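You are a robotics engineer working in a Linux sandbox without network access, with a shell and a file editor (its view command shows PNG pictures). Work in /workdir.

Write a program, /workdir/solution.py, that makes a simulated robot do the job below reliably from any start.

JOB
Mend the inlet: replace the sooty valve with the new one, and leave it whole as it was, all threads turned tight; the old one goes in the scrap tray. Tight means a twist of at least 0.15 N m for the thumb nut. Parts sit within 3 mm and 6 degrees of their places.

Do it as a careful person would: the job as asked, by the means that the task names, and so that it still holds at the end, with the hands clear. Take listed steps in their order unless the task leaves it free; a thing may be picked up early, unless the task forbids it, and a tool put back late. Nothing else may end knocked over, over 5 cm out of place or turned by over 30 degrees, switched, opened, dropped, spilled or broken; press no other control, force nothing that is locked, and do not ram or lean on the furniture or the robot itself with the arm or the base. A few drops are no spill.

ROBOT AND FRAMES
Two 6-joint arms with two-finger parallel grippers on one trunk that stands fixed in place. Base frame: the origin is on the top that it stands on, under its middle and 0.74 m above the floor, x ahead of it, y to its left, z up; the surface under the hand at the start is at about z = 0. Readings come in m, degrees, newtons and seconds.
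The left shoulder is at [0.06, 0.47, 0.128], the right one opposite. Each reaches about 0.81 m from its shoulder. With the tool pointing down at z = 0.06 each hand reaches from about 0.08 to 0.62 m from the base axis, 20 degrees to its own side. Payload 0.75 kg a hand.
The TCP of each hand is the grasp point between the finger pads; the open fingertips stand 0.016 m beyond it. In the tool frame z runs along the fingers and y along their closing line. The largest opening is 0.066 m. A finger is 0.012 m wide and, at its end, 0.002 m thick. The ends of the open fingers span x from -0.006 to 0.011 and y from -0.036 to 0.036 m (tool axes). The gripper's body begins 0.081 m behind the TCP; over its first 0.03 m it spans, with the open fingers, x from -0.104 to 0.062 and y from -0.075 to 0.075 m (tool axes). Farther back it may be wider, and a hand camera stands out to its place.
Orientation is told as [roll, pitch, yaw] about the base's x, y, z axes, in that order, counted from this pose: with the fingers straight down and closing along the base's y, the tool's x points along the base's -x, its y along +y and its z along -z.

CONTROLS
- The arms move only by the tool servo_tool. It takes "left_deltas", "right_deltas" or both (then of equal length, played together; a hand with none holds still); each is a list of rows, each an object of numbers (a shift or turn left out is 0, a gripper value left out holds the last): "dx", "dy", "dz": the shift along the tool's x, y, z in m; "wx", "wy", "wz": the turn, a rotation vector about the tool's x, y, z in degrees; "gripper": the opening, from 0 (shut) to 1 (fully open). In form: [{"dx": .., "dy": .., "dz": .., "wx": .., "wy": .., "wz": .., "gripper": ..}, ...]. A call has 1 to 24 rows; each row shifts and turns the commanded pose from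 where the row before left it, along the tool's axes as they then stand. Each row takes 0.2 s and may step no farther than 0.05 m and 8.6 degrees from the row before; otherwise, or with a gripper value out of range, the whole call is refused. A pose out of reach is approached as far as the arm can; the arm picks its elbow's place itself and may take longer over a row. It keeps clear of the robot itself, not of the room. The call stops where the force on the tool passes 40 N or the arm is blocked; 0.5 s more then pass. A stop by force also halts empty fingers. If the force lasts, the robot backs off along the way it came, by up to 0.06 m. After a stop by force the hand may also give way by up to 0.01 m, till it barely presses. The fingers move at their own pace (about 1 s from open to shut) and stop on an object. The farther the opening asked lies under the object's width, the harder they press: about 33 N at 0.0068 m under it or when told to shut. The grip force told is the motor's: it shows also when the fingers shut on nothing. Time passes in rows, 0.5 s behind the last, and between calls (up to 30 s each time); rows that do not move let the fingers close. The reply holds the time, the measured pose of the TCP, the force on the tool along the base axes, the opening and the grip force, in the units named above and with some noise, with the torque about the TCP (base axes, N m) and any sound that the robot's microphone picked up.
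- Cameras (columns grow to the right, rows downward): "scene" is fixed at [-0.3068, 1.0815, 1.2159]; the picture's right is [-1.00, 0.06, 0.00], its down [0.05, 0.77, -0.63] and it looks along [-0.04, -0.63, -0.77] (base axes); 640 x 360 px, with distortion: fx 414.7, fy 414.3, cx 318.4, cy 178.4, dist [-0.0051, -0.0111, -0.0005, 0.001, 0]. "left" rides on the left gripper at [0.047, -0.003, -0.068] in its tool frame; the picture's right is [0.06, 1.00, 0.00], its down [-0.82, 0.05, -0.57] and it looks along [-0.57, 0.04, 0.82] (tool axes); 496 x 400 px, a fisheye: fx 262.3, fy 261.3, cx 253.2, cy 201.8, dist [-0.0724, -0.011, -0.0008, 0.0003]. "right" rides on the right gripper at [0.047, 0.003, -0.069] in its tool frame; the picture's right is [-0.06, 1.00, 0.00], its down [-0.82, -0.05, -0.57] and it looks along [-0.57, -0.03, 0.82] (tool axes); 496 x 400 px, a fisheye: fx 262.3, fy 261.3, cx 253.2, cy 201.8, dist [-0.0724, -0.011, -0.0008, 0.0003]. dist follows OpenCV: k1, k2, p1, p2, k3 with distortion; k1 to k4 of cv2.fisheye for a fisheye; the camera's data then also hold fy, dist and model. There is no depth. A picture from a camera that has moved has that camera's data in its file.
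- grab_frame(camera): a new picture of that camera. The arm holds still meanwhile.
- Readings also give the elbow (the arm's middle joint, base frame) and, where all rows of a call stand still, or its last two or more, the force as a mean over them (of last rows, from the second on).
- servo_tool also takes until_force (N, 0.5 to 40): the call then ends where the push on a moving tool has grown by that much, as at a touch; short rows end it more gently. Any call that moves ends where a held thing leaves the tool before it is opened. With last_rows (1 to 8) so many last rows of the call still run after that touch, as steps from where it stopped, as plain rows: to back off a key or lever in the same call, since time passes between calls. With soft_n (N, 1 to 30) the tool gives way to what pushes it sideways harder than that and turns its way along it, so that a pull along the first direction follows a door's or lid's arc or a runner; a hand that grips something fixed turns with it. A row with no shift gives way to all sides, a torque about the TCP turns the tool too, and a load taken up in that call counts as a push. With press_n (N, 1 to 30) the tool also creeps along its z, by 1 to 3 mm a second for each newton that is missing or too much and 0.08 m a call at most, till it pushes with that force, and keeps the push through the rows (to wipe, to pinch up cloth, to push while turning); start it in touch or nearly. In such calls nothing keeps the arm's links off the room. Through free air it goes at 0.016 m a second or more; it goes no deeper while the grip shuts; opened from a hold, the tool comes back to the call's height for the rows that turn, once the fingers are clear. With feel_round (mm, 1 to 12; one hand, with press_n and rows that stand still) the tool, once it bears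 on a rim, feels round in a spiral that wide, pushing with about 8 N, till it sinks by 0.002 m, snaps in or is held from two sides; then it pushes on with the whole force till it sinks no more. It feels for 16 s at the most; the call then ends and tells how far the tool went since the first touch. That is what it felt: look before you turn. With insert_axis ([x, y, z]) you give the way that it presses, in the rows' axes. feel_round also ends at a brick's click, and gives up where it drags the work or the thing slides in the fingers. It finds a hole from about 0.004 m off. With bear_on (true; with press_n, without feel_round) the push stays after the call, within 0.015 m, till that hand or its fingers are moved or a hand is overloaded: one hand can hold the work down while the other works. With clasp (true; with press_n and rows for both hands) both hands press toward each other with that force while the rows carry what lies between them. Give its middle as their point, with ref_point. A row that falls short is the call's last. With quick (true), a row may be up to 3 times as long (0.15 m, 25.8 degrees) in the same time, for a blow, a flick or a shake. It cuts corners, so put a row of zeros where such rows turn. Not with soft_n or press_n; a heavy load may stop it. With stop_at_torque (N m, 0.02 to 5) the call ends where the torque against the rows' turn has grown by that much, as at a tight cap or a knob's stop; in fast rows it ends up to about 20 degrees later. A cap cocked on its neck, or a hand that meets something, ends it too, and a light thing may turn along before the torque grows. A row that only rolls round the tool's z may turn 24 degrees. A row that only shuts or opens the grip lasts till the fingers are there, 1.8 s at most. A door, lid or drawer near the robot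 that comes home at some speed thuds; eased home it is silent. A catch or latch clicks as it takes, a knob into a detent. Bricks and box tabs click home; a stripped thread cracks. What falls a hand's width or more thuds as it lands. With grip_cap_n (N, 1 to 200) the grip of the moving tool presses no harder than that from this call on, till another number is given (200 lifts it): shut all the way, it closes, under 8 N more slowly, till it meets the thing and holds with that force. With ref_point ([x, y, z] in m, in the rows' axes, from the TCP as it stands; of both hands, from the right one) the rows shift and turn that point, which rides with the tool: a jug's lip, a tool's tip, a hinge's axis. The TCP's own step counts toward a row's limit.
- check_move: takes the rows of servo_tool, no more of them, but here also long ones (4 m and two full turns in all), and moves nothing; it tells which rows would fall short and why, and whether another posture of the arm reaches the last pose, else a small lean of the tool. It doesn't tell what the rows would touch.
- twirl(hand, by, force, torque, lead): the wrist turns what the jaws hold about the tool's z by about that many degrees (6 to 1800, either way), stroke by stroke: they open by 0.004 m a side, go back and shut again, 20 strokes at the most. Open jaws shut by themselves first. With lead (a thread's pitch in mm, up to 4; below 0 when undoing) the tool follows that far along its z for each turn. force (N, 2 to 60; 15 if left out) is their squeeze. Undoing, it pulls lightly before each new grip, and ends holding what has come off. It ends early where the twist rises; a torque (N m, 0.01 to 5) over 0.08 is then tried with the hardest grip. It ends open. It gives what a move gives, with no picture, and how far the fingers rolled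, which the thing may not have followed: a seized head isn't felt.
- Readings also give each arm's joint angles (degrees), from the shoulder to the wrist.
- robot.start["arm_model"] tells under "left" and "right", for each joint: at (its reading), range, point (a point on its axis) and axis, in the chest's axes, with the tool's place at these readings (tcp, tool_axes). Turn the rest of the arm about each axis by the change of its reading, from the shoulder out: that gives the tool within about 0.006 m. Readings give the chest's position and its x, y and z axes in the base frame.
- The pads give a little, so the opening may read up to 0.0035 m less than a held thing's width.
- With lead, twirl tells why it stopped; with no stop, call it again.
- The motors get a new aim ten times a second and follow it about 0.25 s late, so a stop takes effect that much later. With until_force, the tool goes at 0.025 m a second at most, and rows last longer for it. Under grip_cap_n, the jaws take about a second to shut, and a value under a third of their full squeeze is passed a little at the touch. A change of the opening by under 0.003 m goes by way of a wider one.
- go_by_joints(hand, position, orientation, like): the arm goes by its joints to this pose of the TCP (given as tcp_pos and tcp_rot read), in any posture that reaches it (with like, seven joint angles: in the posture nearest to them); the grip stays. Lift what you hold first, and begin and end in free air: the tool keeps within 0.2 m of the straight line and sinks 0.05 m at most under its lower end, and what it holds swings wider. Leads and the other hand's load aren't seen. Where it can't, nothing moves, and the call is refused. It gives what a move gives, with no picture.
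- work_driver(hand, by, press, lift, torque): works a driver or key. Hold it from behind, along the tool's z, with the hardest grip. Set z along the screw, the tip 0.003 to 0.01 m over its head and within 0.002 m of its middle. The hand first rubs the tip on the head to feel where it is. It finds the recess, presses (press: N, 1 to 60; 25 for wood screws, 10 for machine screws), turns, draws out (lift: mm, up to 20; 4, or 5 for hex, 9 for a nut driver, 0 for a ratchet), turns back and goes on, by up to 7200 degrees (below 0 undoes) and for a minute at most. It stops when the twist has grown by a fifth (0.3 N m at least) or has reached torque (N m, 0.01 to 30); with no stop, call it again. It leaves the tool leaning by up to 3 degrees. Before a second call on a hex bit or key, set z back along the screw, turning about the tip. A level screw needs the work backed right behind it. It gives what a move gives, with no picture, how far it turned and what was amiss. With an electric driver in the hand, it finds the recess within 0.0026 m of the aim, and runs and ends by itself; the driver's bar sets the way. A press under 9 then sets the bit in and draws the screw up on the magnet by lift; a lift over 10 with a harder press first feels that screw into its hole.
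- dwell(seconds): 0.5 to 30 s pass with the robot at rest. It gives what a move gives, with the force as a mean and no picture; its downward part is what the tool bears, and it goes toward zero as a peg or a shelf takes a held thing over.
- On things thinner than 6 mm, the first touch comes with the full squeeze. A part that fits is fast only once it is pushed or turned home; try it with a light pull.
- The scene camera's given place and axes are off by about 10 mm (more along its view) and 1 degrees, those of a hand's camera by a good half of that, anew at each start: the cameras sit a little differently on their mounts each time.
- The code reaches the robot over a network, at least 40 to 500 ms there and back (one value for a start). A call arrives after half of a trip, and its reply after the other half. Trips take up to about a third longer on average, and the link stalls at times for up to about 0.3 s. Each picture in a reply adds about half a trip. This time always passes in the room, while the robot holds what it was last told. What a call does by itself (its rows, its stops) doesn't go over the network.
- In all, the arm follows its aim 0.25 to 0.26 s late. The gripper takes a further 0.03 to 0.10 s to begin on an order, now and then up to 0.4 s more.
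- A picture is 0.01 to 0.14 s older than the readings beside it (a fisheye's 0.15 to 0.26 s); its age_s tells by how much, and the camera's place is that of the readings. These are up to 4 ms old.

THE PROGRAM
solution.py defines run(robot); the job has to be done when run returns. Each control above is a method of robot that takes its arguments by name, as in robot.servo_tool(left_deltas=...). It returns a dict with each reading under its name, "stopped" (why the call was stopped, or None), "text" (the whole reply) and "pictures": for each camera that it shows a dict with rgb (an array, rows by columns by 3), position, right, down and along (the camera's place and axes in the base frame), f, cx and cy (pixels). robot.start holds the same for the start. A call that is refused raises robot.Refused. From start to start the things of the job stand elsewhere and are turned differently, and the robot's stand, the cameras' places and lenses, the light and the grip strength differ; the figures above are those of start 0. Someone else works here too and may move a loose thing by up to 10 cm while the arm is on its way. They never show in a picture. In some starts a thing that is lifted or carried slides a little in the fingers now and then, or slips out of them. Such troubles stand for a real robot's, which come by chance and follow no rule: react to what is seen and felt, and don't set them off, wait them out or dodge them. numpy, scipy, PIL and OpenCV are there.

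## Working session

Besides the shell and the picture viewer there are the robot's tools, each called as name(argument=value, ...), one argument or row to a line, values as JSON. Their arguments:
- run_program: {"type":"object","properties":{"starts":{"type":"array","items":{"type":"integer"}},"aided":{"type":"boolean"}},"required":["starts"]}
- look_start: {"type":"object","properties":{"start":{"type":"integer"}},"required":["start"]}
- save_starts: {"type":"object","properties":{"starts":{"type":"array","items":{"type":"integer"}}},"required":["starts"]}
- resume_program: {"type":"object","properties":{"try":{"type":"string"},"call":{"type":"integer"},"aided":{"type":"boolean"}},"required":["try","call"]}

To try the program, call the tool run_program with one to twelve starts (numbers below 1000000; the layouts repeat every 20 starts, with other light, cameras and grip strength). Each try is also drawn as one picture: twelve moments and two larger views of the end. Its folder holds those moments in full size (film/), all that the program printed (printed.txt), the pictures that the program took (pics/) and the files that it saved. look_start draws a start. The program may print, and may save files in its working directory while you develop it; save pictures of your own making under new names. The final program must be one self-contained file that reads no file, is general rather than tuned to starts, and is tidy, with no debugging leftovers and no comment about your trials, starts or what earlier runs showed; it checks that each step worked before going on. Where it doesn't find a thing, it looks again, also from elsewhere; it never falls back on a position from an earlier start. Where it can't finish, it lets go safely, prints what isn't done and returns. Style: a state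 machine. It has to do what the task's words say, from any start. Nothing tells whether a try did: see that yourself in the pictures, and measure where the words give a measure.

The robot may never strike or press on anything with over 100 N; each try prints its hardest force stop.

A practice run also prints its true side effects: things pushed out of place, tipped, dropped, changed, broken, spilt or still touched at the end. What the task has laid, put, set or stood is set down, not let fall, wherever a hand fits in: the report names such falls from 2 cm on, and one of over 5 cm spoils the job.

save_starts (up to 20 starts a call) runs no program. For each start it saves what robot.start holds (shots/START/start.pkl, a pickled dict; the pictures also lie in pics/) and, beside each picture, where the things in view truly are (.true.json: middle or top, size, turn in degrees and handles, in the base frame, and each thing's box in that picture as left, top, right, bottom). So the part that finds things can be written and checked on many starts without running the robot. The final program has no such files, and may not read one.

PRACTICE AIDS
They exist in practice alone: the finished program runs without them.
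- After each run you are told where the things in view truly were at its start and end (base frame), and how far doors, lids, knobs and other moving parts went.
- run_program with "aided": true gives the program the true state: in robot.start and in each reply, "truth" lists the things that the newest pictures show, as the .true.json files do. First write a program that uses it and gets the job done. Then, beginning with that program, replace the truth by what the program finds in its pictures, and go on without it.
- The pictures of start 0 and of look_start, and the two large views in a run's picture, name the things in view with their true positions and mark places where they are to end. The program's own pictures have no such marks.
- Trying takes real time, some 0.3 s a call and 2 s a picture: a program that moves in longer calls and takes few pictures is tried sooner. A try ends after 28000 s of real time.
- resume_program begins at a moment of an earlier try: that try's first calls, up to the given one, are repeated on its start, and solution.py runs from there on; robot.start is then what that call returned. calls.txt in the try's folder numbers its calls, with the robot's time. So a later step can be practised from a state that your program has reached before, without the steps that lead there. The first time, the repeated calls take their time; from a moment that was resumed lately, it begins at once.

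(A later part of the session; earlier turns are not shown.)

View /workdir/tmp/m.png

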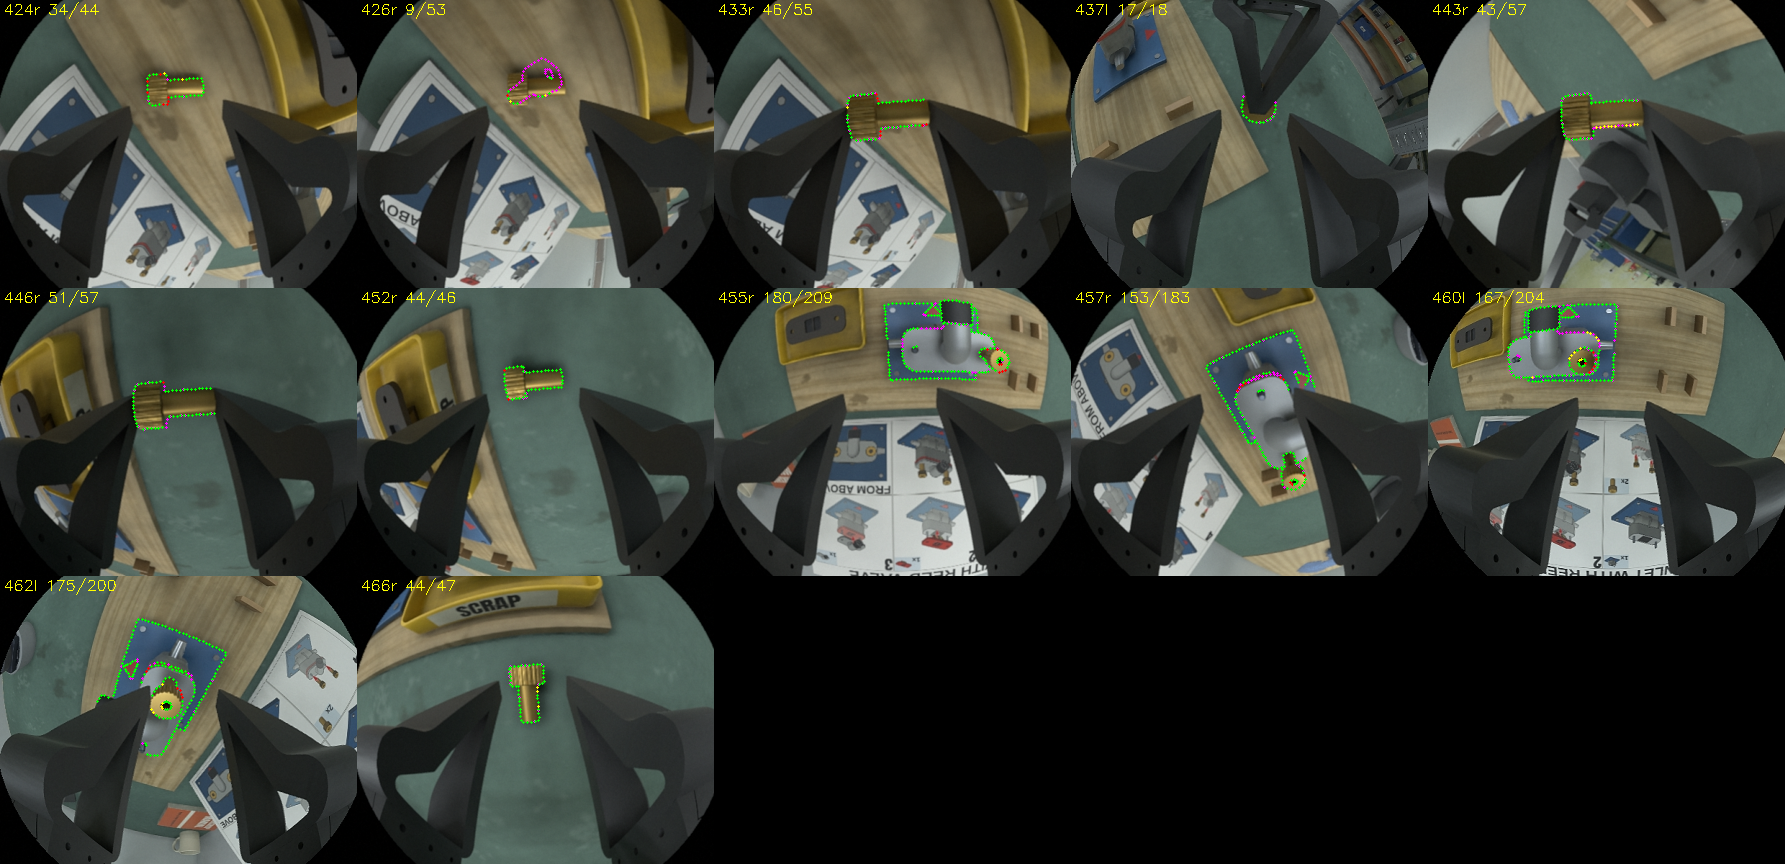

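```bash
cd /workdir; wc -l src/*.py; cat build.py; ls runs | tail -40
```

```text
  115 src/10_geometry.py
  117 src/20_shapes.py
  182 src/30_parts.py
  203 src/40_vision.py
   43 src/45_search.py
  283 src/50_arm.py
  298 src/60_bench.py
  152 src/65_plans.py
  186 src/70_hands.py
  119 src/75_nuts.py
  213 src/80_job.py
 1911 total
"""python3 build.py [--final] [dev files...] [--state pkl]  -> solution.py"""
import sys,glob,base64,zlib
args=sys.argv[1:]
final='--final' in args
state=None
if '--state' in args:
    i=args.index('--state'); state=args[i+1]; del args[i:i+2]
files=sorted(glob.glob('/workdir/src/*.py'))
if not final: files+=['/workdir/dev/hooks.py']+args
txt='\n\n'.join(open(f).read().rstrip('\n')+'\n' for f in files)
if state: txt+='\nSTATE=%r\n'%base64.b64encode(zlib.compress(open(state,'rb').read())).decode()
compile(txt,'solution.py','exec')
open('/workdir/solution.py','w').write(txt)
print(len(txt.splitlines()),'lines')
006_start0
006_start1
006_start2
007_start0
008_start0
009_start0
010_start0
011_start0
012_start1
012_start2
012_start3
013_start0
013_start1
013_start2
013_start3
013_start4
013_start5
015_start6
016_start6
017_start10
017_start11
017_start12
017_start7
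017_start8
017_start9
018_start9
019_start10
020_start10
021_start13
021_start14
021_start15
021_start16
021_start17
021_start18
021_start19
021_start20
021_start22
021_start23
021_start26
021_start30
```

```bash
cd /workdir; cat src/10_geometry.py src/20_shapes.py src/30_parts.py
```

```text
import itertools
from collections import Counter

import cv2
import numpy as np
from scipy.linalg import block_diag
from scipy.spatial import ConvexHull
from scipy.spatial.transform import Rotation

X, Y, Z = np.eye(3)
DOWN = np.diag([-1.0, 1.0, -1.0])


# ------------------------------------------------------------------ rigid motions

def pose(R=np.eye(3), p=(0, 0, 0)):
    T = np.eye(4)
    T[:3, :3], T[:3, 3] = R, p
    return T


def shift(*p):
    return pose(p=np.ravel(p))


def turn(axis, degrees):
    return pose(cv2.Rodrigues(np.radians(degrees) * np.asarray(axis))[0])


def inverse(T):
    return pose(T[:3, :3].T, -T[:3, :3].T @ T[:3, 3])


def apply(T, points):
    return np.asarray(points) @ T[:3, :3].T + T[:3, 3]


def unit(v):
    return v / (np.linalg.norm(v, axis=-1, keepdims=True) + 1e-12)


def rotvec(R):
    return Rotation.from_matrix(R).as_rotvec()


def nudge(x):
    """The pose that six numbers (shift, rotation vector) stand for."""
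    return pose(cv2.Rodrigues(x[3:])[0], x[:3])


def six(T):
    return np.r_[T[:3, 3], rotvec(T[:3, :3])]


def gap(A, B):
    """Shift and rotation vector that lead from B to A, along the outer axes."""
    return np.r_[A[:3, 3] - B[:3, 3], rotvec(A[:3, :3] @ B[:3, :3].T)]


def moved(T, x):
    return pose(cv2.Rodrigues(x[3:])[0] @ T[:3, :3], T[:3, 3] + x[:3])


def distance(A, B):
    """Metres and degrees between two poses."""
    x = gap(A, B)
    return np.linalg.norm(x[:3]), np.degrees(np.linalg.norm(x[3:]))


def angle(a, b):
    return np.degrees(np.arccos(np.clip(unit(a) @ unit(b), -1, 1)))


def aligning(a, b):
    """The least rotation that lays direction a along b."""
    axis = np.cross(a, b)
    return turn(unit(axis if np.linalg.norm(axis) > 1e-6 else np.cross(a, (0.6, 0.8, 0.1))), angle(a, b))


def adjoint(T):
    """Carries six numbers given in the frame T into the frame that T is given in."""
    A = np.zeros((6, 6))
    A[:3, :3] = A[3:, 3:] = T[:3, :3]
    A[:3, 3:] = np.cross(T[:3, 3], T[:3, :3].T).T
    return A


def spread(metres, degrees):
    """A covariance of a pose from standard deviations."""
    return np.diag(np.r_[np.ones(3) * metres, np.radians(np.ones(3) * degrees)] ** 2)


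def around(point, covariance):
    """A covariance of a pose that is meant about a point of the model."""
    A = adjoint(shift(point))
    return A @ covariance @ A.T


def raised(T, height):
    return shift(0, 0, height) @ T


def downward(p, yaw=0.0):
    """A tool pose at p with the fingers straight down."""
    return shift(p) @ turn(Z, yaw) @ pose(DOWN)


def between(A, B, step, degrees):
    """Poses on the straight way from A to B, without A."""
    metres, turned = distance(A, B)
    n = max(1, int(np.ceil(max(metres / step, turned / degrees))))
    x = gap(B, A)
    return [moved(A, x * i / n) for i in range(1, n + 1)]


# ------------------------------------------------------------------ shapes

class Lump:
    """A convex piece of one colour; a piece without colour only hides and blocks."""

    def __init__(self, corners, colour=None):
        corners = np.asarray(corners, float)
        hull = ConvexHull(corners)
        self.corners, self.colour = corners[hull.vertices], colour
        self.planes = np.unique(hull.equations.round(6), axis=0)
        self.middle = self.corners.mean(0)
        self.radius = np.linalg.norm(self.corners - self.middle, axis=1).max()

    def outline(self, eye, step):
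        """Points of the silhouette seen from eye, with tangents and outward normals."""
        look = unit(self.middle - eye)
        a = unit(np.cross(look, np.eye(3)[np.argmin(abs(look))]))
        rays = self.corners - eye
        flat = rays @ np.c_[a, np.cross(look, a)] / np.maximum(rays @ look, 1e-3)[:, None]
        ring = cv2.convexHull((flat * 1000).astype(np.float32), returnPoints=False).ravel()
        loop = self.corners[np.r_[ring, ring[0]]]
        run = np.r_[0, np.cumsum(np.linalg.norm(np.diff(flat[np.r_[ring, ring[0]]], axis=0), axis=1))]
        at = np.arange(step / 2, run[-1], step)
        k = np.searchsorted(run, at) - 1
        side = loop[k + 1] - loop[k]
        points = loop[k] + side * ((at - run[k]) / (run[k + 1] - run[k]))[:, None]
        out = unit(np.cross(side, points - eye))
        return points, unit(side), out * np.sign(((points - self.middle) * out).sum(1))[:, None]

    def hides(self, eye, points, margin):
        """Which points lie behind this piece, grown by margin."""
        rays = points - eye
        room = margin - self.planes[:, 3] - self.planes[:, :3] @ eye
        rate = rays @ self.planes[:, :3].T
        with np.errstate(divide="ignore", invalid="ignore"):
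            at = room / rate
        enter = np.where(rate < 0, at, 0).max(1)
        leave = np.where(rate >= 0, at, 1e9).min(1)
        return (enter < leave) & (enter < 1 - 2.5 * max(margin, 0.0003) / np.linalg.norm(rays, axis=1))

    def clearance(self, points):
        return (points @ self.planes[:, :3].T + self.planes[:, 3]).max(1)


class Mark:
    """A closed line on a face that looks up, with the colours inside and outside it."""

    def __init__(self, corners, z, inside, outside):
        self.loop = np.c_[np.vstack([corners, corners[:1]]), np.full(len(corners) + 1, z)]
        self.run = np.r_[0, np.cumsum(np.linalg.norm(np.diff(self.loop, axis=0), axis=1))]
        self.size, self.inside, self.outside = np.ptp(corners, axis=0).min(), inside, outside

    def outline(self, eye, step):
        """Points of the line with tangents and outward normals; none if it looks too thin from eye."""
        far, facing = np.linalg.norm(eye - self.loop[0]), unit(eye - self.loop[0])[2]
        at = np.arange(step * far / 3, self.run[-1] if facing > max(0.3, 0.022 * far / self.size) else 0, 0.75 * step * far)
        k = np.searchsorted(self.run, at) - 1
        tangents = unit(self.loop[k + 1] - self.loop[k])
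        return self.loop[k] + tangents * (at - self.run[k])[:, None], tangents, np.cross(tangents, Z)


class Shape:
    def __init__(self, lumps, marks=()):
        self.lumps, self.marks = list(lumps), list(marks)
        self.corners = np.vstack([lump.corners for lump in self.lumps])

    def hides(self, eye, points, margin):
        return np.any([lump.hides(eye, points, margin) for lump in self.lumps], axis=0)

    def clearance(self, points, far=0.05):
        """The least distance of the points from the shape, or far if it is more."""
        least = far
        for lump in self.lumps:
            near = points[((points - lump.middle) ** 2).sum(1) < (lump.radius + far) ** 2]
            if len(near):
                least = min(least, lump.clearance(near).min())
        return least

    def skin(self, step):
        """Points spread over the surface."""
        points = []
        for lump in self.lumps:
            for a, b, c in lump.corners[ConvexHull(lump.corners).simplices]:
                n = int(np.ceil(max(np.linalg.norm([b - a, c - a, c - b], axis=1)) / step))
                points += [a + (b - a) * i / n + (c - a) * j / n for i in range(n + 1) for j in range(n + 1 - i)]
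        points = np.array(points)
        return points[np.unique(np.round(points / step), axis=0, return_index=True)[1]]

    def edges(self, eye, step):
        """The lines that eye can see: points, tangents, outward normals, colour inside, colour outside."""
        lines = [(*lump.outline(eye, step), lump.colour, None, lump) for lump in self.lumps if lump.colour]
        lines += [(*mark.outline(eye, step), mark.inside, mark.outside, None) for mark in self.marks]
        for points, tangents, out, inside, outside, own in lines:
            seen = ~self.hides(eye, points, -0.0002)
            for lump in self.lumps:
                if own and lump is not own and lump.colour == inside:
                    seen &= ~lump.hides(eye, eye + 3 * (points + 0.0008 * out - eye), 0)
            yield points[seen], tangents[seen], out[seen], inside, outside


def ring(r, x=0.0, y=0.0, n=24):
    a = np.arange(n) * 2 * np.pi / n
    return np.c_[x + r * np.cos(a), y + r * np.sin(a)]


def rounded(hx, hy, r):
    a = np.linspace(0, np.pi / 2, 7)
    return np.vstack([np.c_[sx * (hx - r) + r * np.cos(a + k * np.pi / 2), sy * (hy - r) + r * np.sin(a + k * np.pi / 2)]
                      for k, (sx, sy) in enumerate([(1, 1), (-1, 1), (-1, -1), (1, -1)])])


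def prism(outline, low, high, colour=None, at=np.eye(4)):
    return Lump(apply(at, [(x, y, z) for z in (low, high) for x, y in outline]), colour)


def block(xs, ys, zs, colour=None):
    return Lump(list(itertools.product(xs, ys, zs)), colour)
# ------------------------------------------------------------------ the parts
# The bench frame has its origin on the table under the housing as it first stands, y along the studs
# and x against the red arrow. A part's frame has its origin in the face that it is seated on.

STUD_Y = 0.038
BOARD, PLATE, TRAY = (0.12, 0.26), (0.062, 0.07), (0.055, 0.075)
BOARD_TOP, PLATE_TOP, PORT_TOP, STUD_TOP, TRAY_FLOOR = 0.012, 0.0225, 0.104, 0.127, 0.004
VALVE_THICK, MANIFOLD_THICK = 0.007, 0.006
FLANGE = rounded(0.023, 0.050, 0.014)
NUT_HEIGHT, NUT_HEAD, THREAD, PITCH = 0.036, 0.012, 0.0065, 0.001
PIPE_HEIGHT, PIPE_RADIUS, PIPE_BEND = 0.024, 0.013, 0.018
ALONG_Y, ALONG_X = turn(X, -90), turn(Y, 90)

HOUSING = Shape(
    [prism(rounded(*PLATE, 0.002), BOARD_TOP + 0.002, PLATE_TOP, "blue"),
     prism(rounded(0.019, 0.048, 0.012), 0.05, PORT_TOP),
     block((-0.024, 0.024), (-0.03, 0.03), (PLATE_TOP, 0.05)),
     prism(ring(0.031, n=12), -0.042, 0.042, at=shift(0, 0, 0.053) @ ALONG_Y),
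     prism(ring(0.008, n=8), -0.07, 0.07, at=shift(0, 0, 0.053) @ ALONG_Y)]
    + [prism(ring(0.003, 0, y, 8), PORT_TOP, STUD_TOP) for y in (-STUD_Y, STUD_Y)],
    [Mark(np.array([(-0.060, 0), (-0.042, -0.016), (-0.042, 0.016)]), PLATE_TOP, "red", "blue")])


def stud_holes(z, colour):
    return [Mark(ring(0.0035, 0, y), z, None, colour) for y in (-STUD_Y, STUD_Y)]


def valve_shape(colour, marks=()):
    cage = [(s * w, y, z) for s in (-1, 1) for y in (-0.016, 0.016) for w, z in ((0.013, 0), (0.002, -0.026))]
    return Shape([prism(FLANGE, 0, VALVE_THICK, colour), Lump(cage)], marks)


def tray_shape():
    rim = rounded(*TRAY, 0.008)
    walls = [rim[side * rim[:, k] > TRAY[k] - 0.0035] for k in (0, 1) for side in (-1, 1)]
    return Shape([prism(rim, 0, TRAY_FLOOR, "yellow")] + [prism(wall, 0, 0.03, "yellow") for wall in walls])


NEW_VALVE = valve_shape("red", [Mark(rounded(0.0106, 0.0136, 0.002), VALVE_THICK, None, "red"), *stud_holes(VALVE_THICK, "red")])
SOOTY_VALVE, SCRAP_TRAY = valve_shape("soot"), tray_shape()
MANIFOLD = Shape(
    [prism(FLANGE, 0, MANIFOLD_THICK, "grey"),
     Lump(np.vstack([apply(shift(-PIPE_BEND, 0, MANIFOLD_THICK) @ turn(Y, -a), np.c_[ring(PIPE_RADIUS, PIPE_BEND, n=20), np.zeros(20)])
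                     for a in range(0, 91, 15)]), "grey"),
     prism(ring(PIPE_RADIUS), -0.030, -PIPE_BEND, "grey", shift(0, 0, PIPE_HEIGHT) @ ALONG_X),
     prism(ring(0.0145), -0.052, -0.030, "dark", shift(0, 0, PIPE_HEIGHT) @ ALONG_X)],
    stud_holes(MANIFOLD_THICK, "grey"))
NUT = Shape([prism(ring(0.0108), NUT_HEIGHT - NUT_HEAD, NUT_HEIGHT, "brass"),
             prism(ring(0.006), 0, NUT_HEIGHT - NUT_HEAD, "brass")],
            [Mark(ring(0.0032), NUT_HEIGHT, None, "brass")])

VALVE_SEAT = shift(0, 0, PORT_TOP)
MANIFOLD_SEAT = raised(VALVE_SEAT, VALVE_THICK)
NUT_SEATS = [shift(0, y, MANIFOLD_THICK) @ MANIFOLD_SEAT for y in (STUD_Y, -STUD_Y)]

TABLE_EDGE, WALL = -0.43, -0.645
GROUND = Shape([block((-0.6, 0.6), (-0.8, 0.8), (-0.1, 0)), prism(rounded(*BOARD, 0.002), 0, BOARD_TOP)])
POSTS = Shape([block((x - 0.015, x + 0.015), (y - 0.004, y + 0.004), (0, 0.042)) for x in (-0.055, 0.055) for y in (0.149, 0.201)])
# The hands keep out of the places of the leaflet, the manual, the mug and the wall.
LEAFLET = Shape([Lump([(x, y, z) for y in (-0.32, 0.32) for x, z in ((0.146, 0), (0.275, 0.27), (0.4, 0.27), (0.4, 0))])])
SURROUNDINGS = Shape([block((0.13, 0.4), (-0.49, -0.31), (0, 0.02)), block((0.22, 0.4), (WALL, -0.49), (0, 0.11)),
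                      block((-0.8, 0.8), (-0.8, WALL), (0, 0.8))])
# In the base frame: the mast and the feet of the arms.
STAND = Shape([prism(ring(0.048, n=10), 0, 0.08), prism(ring(0.035, n=10), 0, 0.8)]
              + [lump for y in (-0.47, 0.47) for lump in (prism(ring(0.112, 0.06, y, 10), 0, 0.03), prism(ring(0.08, 0.06, y, 10), 0, 0.17),
                                                         block((-0.15, 0.06), (y - 0.06, y + 0.06), (0, 0.08)))])

# The finger on the tool's +y side, with y counted from half the opening.
FINGER_LINES = [((0.00905, -0.00063, 0.01425), (0.0007, -0.00075, 0.01399), (0, -1, 1), 6),
                ((-0.0011, -0.00049, 0.01297), (-0.02366, 0.00581, -0.04888), (-1, -1, 0), 20),
                ((0.00936, 0.00164, 0.01302), (0.0183, 0.02157, -0.03223), (1, 1, 0.5), 20)]
FINGER = Shape([Lump([(x, y, 0.015) for x in (0.0003, 0.0092) for y in (-0.0006, 0.0012)]
                     + [(x, y, -0.05) for x in (-0.0245, 0.022) for y in (0.006, 0.029)]),
                prism(ring(0.014, n=10), 0.007, 0.03, at=shift(0.017, 0, -0.053) @ ALONG_Y),
                block((-0.03, 0.022), (0.007, 0.035), (-0.081, -0.05))])
# Hand and wrist behind the fingers, with a margin.
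HAND = Shape([block((-0.109, 0.067), (-0.08, 0.08), (-0.14, -0.076)),
              block((0.025, 0.07), (-0.025, 0.025), (-0.08, -0.058)),
              prism(ring(0.06, n=8), -0.25, -0.14)])
HAND_SKIN, FINGER_SKIN = HAND.skin(0.014), np.vstack([FINGER.skin(0.006), FINGER.lumps[0].corners])


def finger_poses(width):
    return [pose(np.diag([1.0, side, 1.0]), (0, side * width / 2, 0)) for side in (1, -1)]


def hand_shapes(tool, width):
    return [(HAND, tool)] + [(FINGER, tool @ F) for F in finger_poses(width)]


class Grasp:
    """A way to hold a part: the point of the pads given by pad lies on contact.

    Only a firm grasp takes the part off its seat or puts it there.
    The hand may come at the part askew by one of the angles in skews, since the closing fingers square it.
    In a tight spot the fingertips may graze what is next to the part.
    """

    def __init__(self, contact, approach, closing, pad, width, opening, cost, firm=False, skews=(0,), graze=0.0):
        R = np.array([np.cross(closing, approach), closing, approach]).T
        self.contact, self.T = np.asarray(contact), pose(R, np.asarray(contact) - R @ pad)
        self.width, self.opening, self.cost, self.firm, self.graze = width, opening, cost, firm, graze
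        self.skews = [(abs(skew) / 25, shift(contact) @ turn(Y, skew) @ shift(-self.contact)) for skew in skews]


def turned(direction, axis, degrees):
    return turn(axis, degrees)[:3, :3] @ direction


def flange_grasps(thick, leans):
    """Grasps across the width of a flange near its ends, and pinches of its corners."""
    grasps = []
    for end, side in itertools.product((1, -1), repeat=2):
        grasps += [Grasp((0, 0.028 * end, thick / 2), turned(-Z, X, -lean * end), side * X, (0.004, 0, 0.008), 0.046, 0.06, 1.5)
                   for lean in leans]
        grasps += [Grasp((0.014 * edge, 0.031 * end, thick / 2), turned(-edge * X, Z, lean * end * edge), side * Z,
                         (0.004, 0, 0.008), thick, 0.034, 1.0 + abs(lean - 20) / 50, skews=(0, -20, 20, -38, 38))
                   for edge in (1, -1) for lean in (-20, 0, 20, 40, 60)]
    return grasps


VALVE_GRASPS = flange_grasps(VALVE_THICK, (45, 90, 135, 160)) + [
    Grasp((0, y, VALVE_THICK / 2), turned(-Z, X, lean), side * X, (0.004, 0, 0.008), 0.046, 0.06, abs(lean) / 20 + abs(y) * 60, True)
    for y in (0, -0.012, 0.012) for lean in (0, -12, 12, -22, 22, -32, 32) for side in (1, -1)] + [
    Grasp((0, 0, -0.011), turned(Z, Y, lean), side * Y, (0.004, 0, 0.009), 0.032, 0.046, 2.5)
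    for lean in (0, -30, 30, -55, 55) for side in (1, -1)]
MANIFOLD_GRASPS = flange_grasps(MANIFOLD_THICK, (45, 90, 135, 180)) + [
    Grasp((-0.012, 0, PIPE_HEIGHT - 0.002), turned(-Z, Y, lean), side * Y, (0.003, 0, 0.004), 0.026, 0.042, abs(lean) / 10, abs(lean) < 20)
    for lean in (0, -15, 15, -30, 30) for side in (1, -1)] + [
    Grasp((-0.041, 0, PIPE_HEIGHT), turned(turned(X, Y, lean), X, roll), turned(side * Y, X, roll), (0.004, 0, 0.007), 0.029, 0.043, 2.5)
    for lean in (0, 35, 70) for roll in range(0, 360, 45) for side in (1, -1)]
NUT_GRASPS = [
    Grasp((0, 0, z), turned(turned(-Z, Y, lean), Z, yaw), turned(side * Y, Z, yaw), pad, width, width + 0.011, cost, not lean)
    for z, pad, width, leans, cost in [(0.03, (0, 0, 0.001), 0.022, [0], 0),
                                       (0.03, (0.004, 0, 0.008), 0.022, [38, 50, 78, 105], 1.0),
                                       (0.008, (0.004, 0, 0.012), 0.012, [78, 105, 130, 170], 1.5)]
    for lean in leans for yaw in range(0, 360, 30) for side in ((1, -1) if lean else (1,))] + [
    Grasp((0, 0, NUT_HEIGHT / 2), turned(X, Z, yaw), side * Z, (0.004, 0, 0.0135), NUT_HEIGHT, 0.046, 3)
    for yaw in range(0, 360, 15) for side in (1, -1)]


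class Table:
    pose = np.eye(4)


class Part:
    """A loose part, carried by the table, the housing or an arm.

    lying lists the directions of the part that may point down when it lies about.
    """

    def __init__(self, name, shape, colour, grasps, symmetry, lying, doubt=spread(0.004, 5)):
        self.name, self.shape, self.colour, self.grasps = name, shape, colour, grasps
        self.lying = [aligning(np.asarray(down, float), -Z) for down in lying]
        self.twins = [turn(Z, 360 * k / symmetry) for k in range(symmetry)]
        self.skin = shape.skin(0.006)
        self.doubt = around(self.skin.mean(0), doubt)
        self.carrier, self.offset, self.grasp, self.lost, self.leads = Table, np.eye(4), None, True, None

    @property
    def place(self):
        return self.carrier.pose @ self.offset

    @property
    def middle(self):
        return apply(self.place, self.skin.mean(0))

    def put(self, carrier, place):
        self.carrier, self.offset, self.lost, self.leads = carrier, inverse(carrier.pose) @ place, False, None

    def lose(self):
        self.put(Table, self.place)
        self.lost = True

    def nearest_twin(self, place, like):
        return min((place @ twin for twin in self.twins), key=lambda T: distance(T, like)[1])

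    def resting(self, R, p, height):
        """The pose turned by R in which the part rests at p on ground of that height."""
        corners = apply(R, self.shape.corners)
        middle = (corners.min(0) + corners.max(0)) / 2
        return shift(*(np.asarray(p)[:2] - middle[:2]), height - corners[:, 2].min()) @ R
```

```bash
cd /workdir; cat src/40_vision.py src/45_search.py
```

```text
# ------------------------------------------------------------------ pictures

def shows(colour, rgb, slack=0.0):
    """Where the white-balanced pixels have the named colour; slack from 0 to 1 admits paler ones."""
    total = rgb.sum(-1)
    r, g, b = np.moveaxis(rgb, -1, 0) / (total + 15)
    if colour == "blue":
        return (b - r > 0.09 - 0.04 * slack) & (b - g > 0.035 - 0.02 * slack)
    if colour == "wood":
        return (r - b > 0.07) & (r - b < 0.24) & (r - g < 0.11) & (total > 90)
    if colour == "red":
        return r - g > 0.19 - 0.05 * slack
    if colour == "yellow":
        return (r - b > 0.24 - 0.04 * slack) & (r - g < 0.16) & (g - b > 0.165 - 0.03 * slack)
    if colour == "brass":
        return (r - b > 0.185 - 0.035 * slack) & (r - g < 0.18) & (g - b > 0.11 - 0.03 * slack)
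    if colour == "grey":
        return (abs(r - b + 0.01) < 0.05 + 0.015 * slack) & (g - r < 0.028 + 0.008 * slack) & (total > 115 - 25 * slack)
    if colour == "soot":
        return (abs(r - b - 0.02) < 0.045 + 0.025 * slack) & (g - r < 0.012 + 0.012 * slack) & (total < 330 + 40 * slack)
    return (total < 190 + 40 * slack) & (abs(r - b - 0.02) < 0.08) & (g - r < 0.03 + 0.01 * slack)


class View:
    """One picture with its lens."""

    def __init__(self, picture, gains=1.0):
        self.rgb = (picture["rgb"] * gains).astype(np.float32)
        self.focus = np.array([picture["f"], picture["fy"]])
        self.centre = np.array([picture["cx"], picture["cy"]])
        self.dist, self.fisheye = np.asarray(picture["dist"]), picture["model"] == "fisheye"
        axes = np.array([picture["right"], picture["down"], picture["along"]]).T
        self.given = pose(Rotation.from_matrix(axes).as_matrix(), picture["position"])

    def pixels(self, points):
        """Where points, given in the camera's frame, appear."""
        r = np.hypot(points[..., 0], points[..., 1]) + 1e-12
        t = np.minimum(np.arctan2(r, points[..., 2]), 1.5 if self.fisheye else 1.0)
        if self.fisheye:
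            bent = t * np.polyval(np.r_[self.dist[::-1], 1], t * t)
        else:
            bent = np.tan(t) * np.polyval([self.dist[1], self.dist[0], 1], np.tan(t) ** 2)
        return points[..., :2] * (bent / r)[..., None] * self.focus + self.centre

    def ray(self, pixel):
        """The direction, in the camera's frame, in which a pixel looks."""
        t = np.linspace(0, 1.2 if self.fisheye else 0.95, 300)
        radii = (self.pixels(np.c_[np.sin(t), 0 * t, np.cos(t)])[:, 0] - self.centre[0]) / self.focus[0]
        flat = (np.asarray(pixel) - self.centre) / self.focus
        t = np.interp(np.linalg.norm(flat), radii, t)
        return np.r_[unit(flat) * np.sin(t), np.cos(t)]

    def covers(self, pixels, border=4):
        rows, columns = self.rgb.shape[:2]
        inside = (pixels > border).all(-1) & (pixels < (columns - 1 - border, rows - 1 - border)).all(-1)
        return inside & (np.linalg.norm(pixels - self.centre, axis=-1) < 246 - border) if self.fisheye else inside

    def covered(self):
        rows, columns = self.rgb.shape[:2]
        return self.covers(np.stack(np.meshgrid(np.arange(columns), np.arange(rows)), -1))

    def colours(self, pixels):
        pixels = np.asarray(pixels, np.float32)
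        return cv2.remap(self.rgb, pixels[..., 0], pixels[..., 1], cv2.INTER_LINEAR)

    def find_edges(self, T, points, tangents, out, inside, outside, reach):
        """Seeks each point of a line across it; gives the points found, their pixels and the normals there."""
        seen = apply(T, points)
        start = self.pixels(seen)
        along = unit(self.pixels(seen + 1e-4 * tangents @ T[:3, :3].T) - start)
        across = np.c_[along[:, 1], -along[:, 0]]
        across *= np.sign(((self.pixels(seen + 1e-4 * out @ T[:3, :3].T) - start) * across).sum(1))[:, None]
        half, side = int(2 * reach), 6
        steps = np.arange(-half - side, half + side + 1) / 2
        line = start[:, None] + steps[None, :, None] * across[:, None]
        profile = sum(self.colours(line + k * along[:, None]) for k in (-1, 0, 1)) / 3
        i = np.arange(side, len(steps) - side)
        within, beyond = profile[:, i - side], profile[:, i + side]
        change = (profile[:, i + 1] + profile[:, i + 2] - profile[:, i - 1] - profile[:, i - 2]) / 2
        own, other = (within, beyond) if inside else (beyond, within)
        colour = inside or outside
        shade = (change * unit(own)).sum(-1)
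        strength = np.sqrt(np.maximum((change ** 2).sum(-1) - 0.9 * shade ** 2 * (colour not in ("dark", "soot")), 0))
        fits = shows(colour, own, 1)
        if inside and outside:
            fits &= shows(outside, other, 1)
        elif colour == "dark":
            fits &= (shade > 0) & (other.sum(-1) > 1.25 * own.sum(-1))
        elif colour == "soot":
            fits &= ~shows(colour, other) | (other.sum(-1) > 1.25 * own.sum(-1))
        elif inside == "brass":
            fits = fits & ~shows(colour, other) | shows(colour, own, 2) & ~shows(colour, other, 3.5)
        elif inside:
            fits &= shows("wood", other) if colour == "blue" else ~shows(colour, other)
        else:
            fits &= ~shows(colour, other) | (other.sum(-1) < 0.6 * own.sum(-1))
        fits[:, 1:-1] &= (strength[:, 1:-1] >= strength[:, :-2]) & (strength[:, 1:-1] >= strength[:, 2:])
        fits[:, [0, -1]] = False
        score = np.where(fits & (strength > 4), strength * np.exp(-0.5 * (steps[i] / reach) ** 2), 0)
        found = np.flatnonzero(score.max(1) > 0)
        best = score[found].argmax(1)
        before, peak, after = (strength[found, best + k] for k in (-1, 0, 1))
        offset = steps[i][best] + 0.25 * (before - after) / np.minimum(before - 2 * peak + after, -1e-6)
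        return points[found], start[found] + offset[:, None] * across[found], across[found]


class Fit:
    """The pose T of a model in a camera's frame, fitted to the edges in a picture.

    lines(eye) gives the model's visible lines. prior and covariance tell where the model is expected.
    info and pull are the picture's own evidence, as normal equations about T.
    """

    def __init__(self, view, lines, prior, covariance, reach, start=None):
        self.T = prior if start is None else start
        stiffness = np.linalg.inv(covariance)
        reaches = [reach * 0.6 ** k for k in range(8) if reach * 0.6 ** k > 3.5] + [3.5, 2.5]
        for reach in reaches:
            self.match(view, lines(inverse(self.T)[:3, 3]), reach)
            for _ in range(3):
                self.weigh(view, max(0.7, reach / 2.5 - 0.3))
                self.T = self.T @ nudge(np.linalg.solve(
                    self.info + stiffness, self.pull - stiffness @ six(inverse(prior) @ self.T)))
        self.weigh(view, 0.7)
        self.good = int((abs(self.misses) < 1.0).sum())
        self.share = self.good / max(self.sought, 1)
        away = six(inverse(prior) @ self.T)
        self.surprise = away @ stiffness @ away
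        self.score = (1 / (1 + (self.misses / 0.7) ** 2)).sum() - self.surprise / 2

    def match(self, view, lines, reach):
        found = [(np.zeros((0, 3)), np.zeros((0, 2)), np.zeros((0, 2)))]
        self.sought = 0
        for points, tangents, out, inside, outside in lines:
            keep = view.covers(view.pixels(apply(self.T, points)))
            self.sought += keep.sum()
            if keep.any():
                found.append(view.find_edges(self.T, points[keep], tangents[keep], out[keep], inside, outside, reach))
        self.points, self.targets, self.normals = (np.vstack(x) for x in zip(*found))

    def weigh(self, view, scale):
        seen = apply(self.T, self.points)
        pixels = view.pixels(seen)
        slope = np.stack([((view.pixels(seen + 1e-5 * axis) - pixels) * self.normals).sum(1) / 1e-5
                          for axis in self.T[:3, :3].T], 1)
        rows = np.c_[slope, np.cross(self.points, slope)]
        self.misses = ((self.targets - pixels) * self.normals).sum(1)
        weights = 1 / (scale * (1 + (self.misses / scale) ** 2)) ** 2
        self.info = rows.T @ (weights[:, None] * rows)
        self.pull = rows.T @ (weights * self.misses)

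    def evidence(self, about, floor):
        """Information and pull about another pose, blunted by the covariance floor."""
        blunt = np.linalg.inv(np.eye(6) + self.info @ floor)
        info = blunt @ self.info
        return info, info @ six(inverse(about) @ self.T) + blunt @ self.pull


def visible(things, blockers=(), step=0.02):
    """A function that gives the lines of things (shape, pose) that the others and the blockers leave in sight."""
    def lines(eye):
        for k, (shape, T) in enumerate(things):
            for points, tangents, out, inside, outside in shape.edges(apply(inverse(T), eye), step):
                points, seen = apply(T, points), np.ones(len(points), bool)
                for other, place in [*things[:k], *things[k + 1:], *blockers]:
                    back = inverse(place)
                    seen &= ~other.hides(apply(back, eye), apply(back, points), 0.001)
                yield points[seen], tangents[seen] @ T[:3, :3].T, out[seen] @ T[:3, :3].T, inside, outside
    return lines


def finger_lines(width):
    lines = []
    for T, (a, b, out, n) in itertools.product(finger_poses(width), FINGER_LINES):
        side = T[:3, :3] @ np.subtract(b, a)
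        lines.append((apply(T, np.linspace(a, b, n + 2)[1:-1]), np.tile(unit(side), (n, 1)),
                      np.tile(T[:3, :3] @ out, (n, 1)), "dark", None))
    return lambda eye: lines


def find_plate(view, camera, xs, ys, yaws):
    """The pose on the table at which a picture best shows a blue plate on wood, and how well."""
    cell, pad = 0.004, 0.1
    x, y = np.arange(xs[0] - pad, xs[1] + pad, cell), np.arange(ys[0] - pad, ys[1] + pad, cell)
    grid = np.stack(np.meshgrid(x, y, [PLATE_TOP], indexing="ij"), -1)[:, :, 0]
    pixels = view.pixels(apply(inverse(camera), grid))
    rgb, seen = view.colours(pixels), view.covers(pixels)
    blue, wood = ((shows(c, rgb) & seen).astype(np.float32) for c in ("blue", "wood"))
    span = np.arange(-pad, pad + cell / 2, cell)
    best = (0.0, None)
    for yaw in yaws:
        local = abs(np.stack(np.meshgrid(span, span, indexing="ij"), -1) @ turn(Z, yaw)[:2, :2])
        plate = (local < PLATE).all(-1).astype(np.float32)
        rim = (local < (0.08, 0.088)).all(-1).astype(np.float32) - plate
        plate, rim = plate / plate.sum(), rim / rim.sum()
        score = np.minimum(cv2.filter2D(blue, -1, plate - rim), 0.6) + 0.5 * cv2.filter2D(wood, -1, rim - plate)
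        score *= (cv2.filter2D(blue, -1, plate) > 0.1) & (cv2.filter2D(wood, -1, rim) > 0.2)
        i, j = np.unravel_index(score.argmax(), score.shape)
        if score[i, j] - 0.001 * abs(yaw) > best[0]:
            best = (score[i, j] - 0.001 * abs(yaw), shift(x[i], y[j], 0) @ turn(Z, yaw))
    return best


def blobs(view, colour, hidden):
    """Filled outlines of the patches of a colour, the largest first."""
    mask = (shows(colour, cv2.GaussianBlur(view.rgb, (0, 0), 0.8)) & ~hidden).astype(np.uint8)
    mask = cv2.morphologyEx(cv2.morphologyEx(mask, cv2.MORPH_CLOSE, np.ones((3, 3))), cv2.MORPH_OPEN, np.ones((3, 3)))
    outlines = sorted(cv2.findContours(mask, cv2.RETR_EXTERNAL, cv2.CHAIN_APPROX_SIMPLE)[0], key=cv2.contourArea)
    return [cv2.drawContours(np.zeros_like(mask), [c], 0, 1, -1) for c in outlines[:-9:-1] if cv2.contourArea(c) > 60]


def silhouette(view, lumps, T):
    """The pixels that lumps at the pose T in the camera's frame cover."""
    mask = np.zeros(view.rgb.shape[:2], np.uint8)
    for lump in lumps:
        points = apply(T, lump.corners)
        if points[:, 2].min() > 0.005:
            cv2.fillConvexPoly(mask, cv2.convexHull(np.round(view.pixels(points) * 8).astype(np.int32)), 1, shift=3)
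    return mask


def centroid(mask):
    m = cv2.moments(mask, True)
    return np.array([m["m10"], m["m01"]]) / max(m["m00"], 1)


def guesses(view, camera, part, blob, seen, ground):
    """Poses of a part at rest on ground(point), with how well each would explain a blob, the best first."""
    def beneath(pixel, z):
        ray = camera[:3, :3] @ view.ray(pixel)
        return camera[:3, 3] + ray * (z - camera[2, 3]) / min(ray[2], -0.05)

    lumps, back, middle = [lump for lump in part.shape.lumps if lump.colour == part.colour], inverse(camera), centroid(blob)
    height, found = ground(beneath(middle, 0.03)), []
    spot = beneath(middle, height + 0.018)
    for R, yaw in itertools.product(part.lying, range(0, 360, 15)):
        if yaw * len(part.twins) >= 360 and abs(R[2, 2]) > 0.999:
            continue
        T = part.resting(turn(Z, yaw) @ R, spot, height)
        z = apply(T, lumps[0].middle)[2]
        mask = silhouette(view, lumps, back @ T) & seen
        if 0.3 < mask.sum() / blob.sum() < 3:
            T = shift(beneath(middle, z) - beneath(centroid(mask), z)) @ T
            mask = silhouette(view, lumps, back @ T) & seen
            found.append(((mask & blob).sum() / (mask | blob).sum(), T))
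    return sorted(found, key=lambda guess: -guess[0])
```

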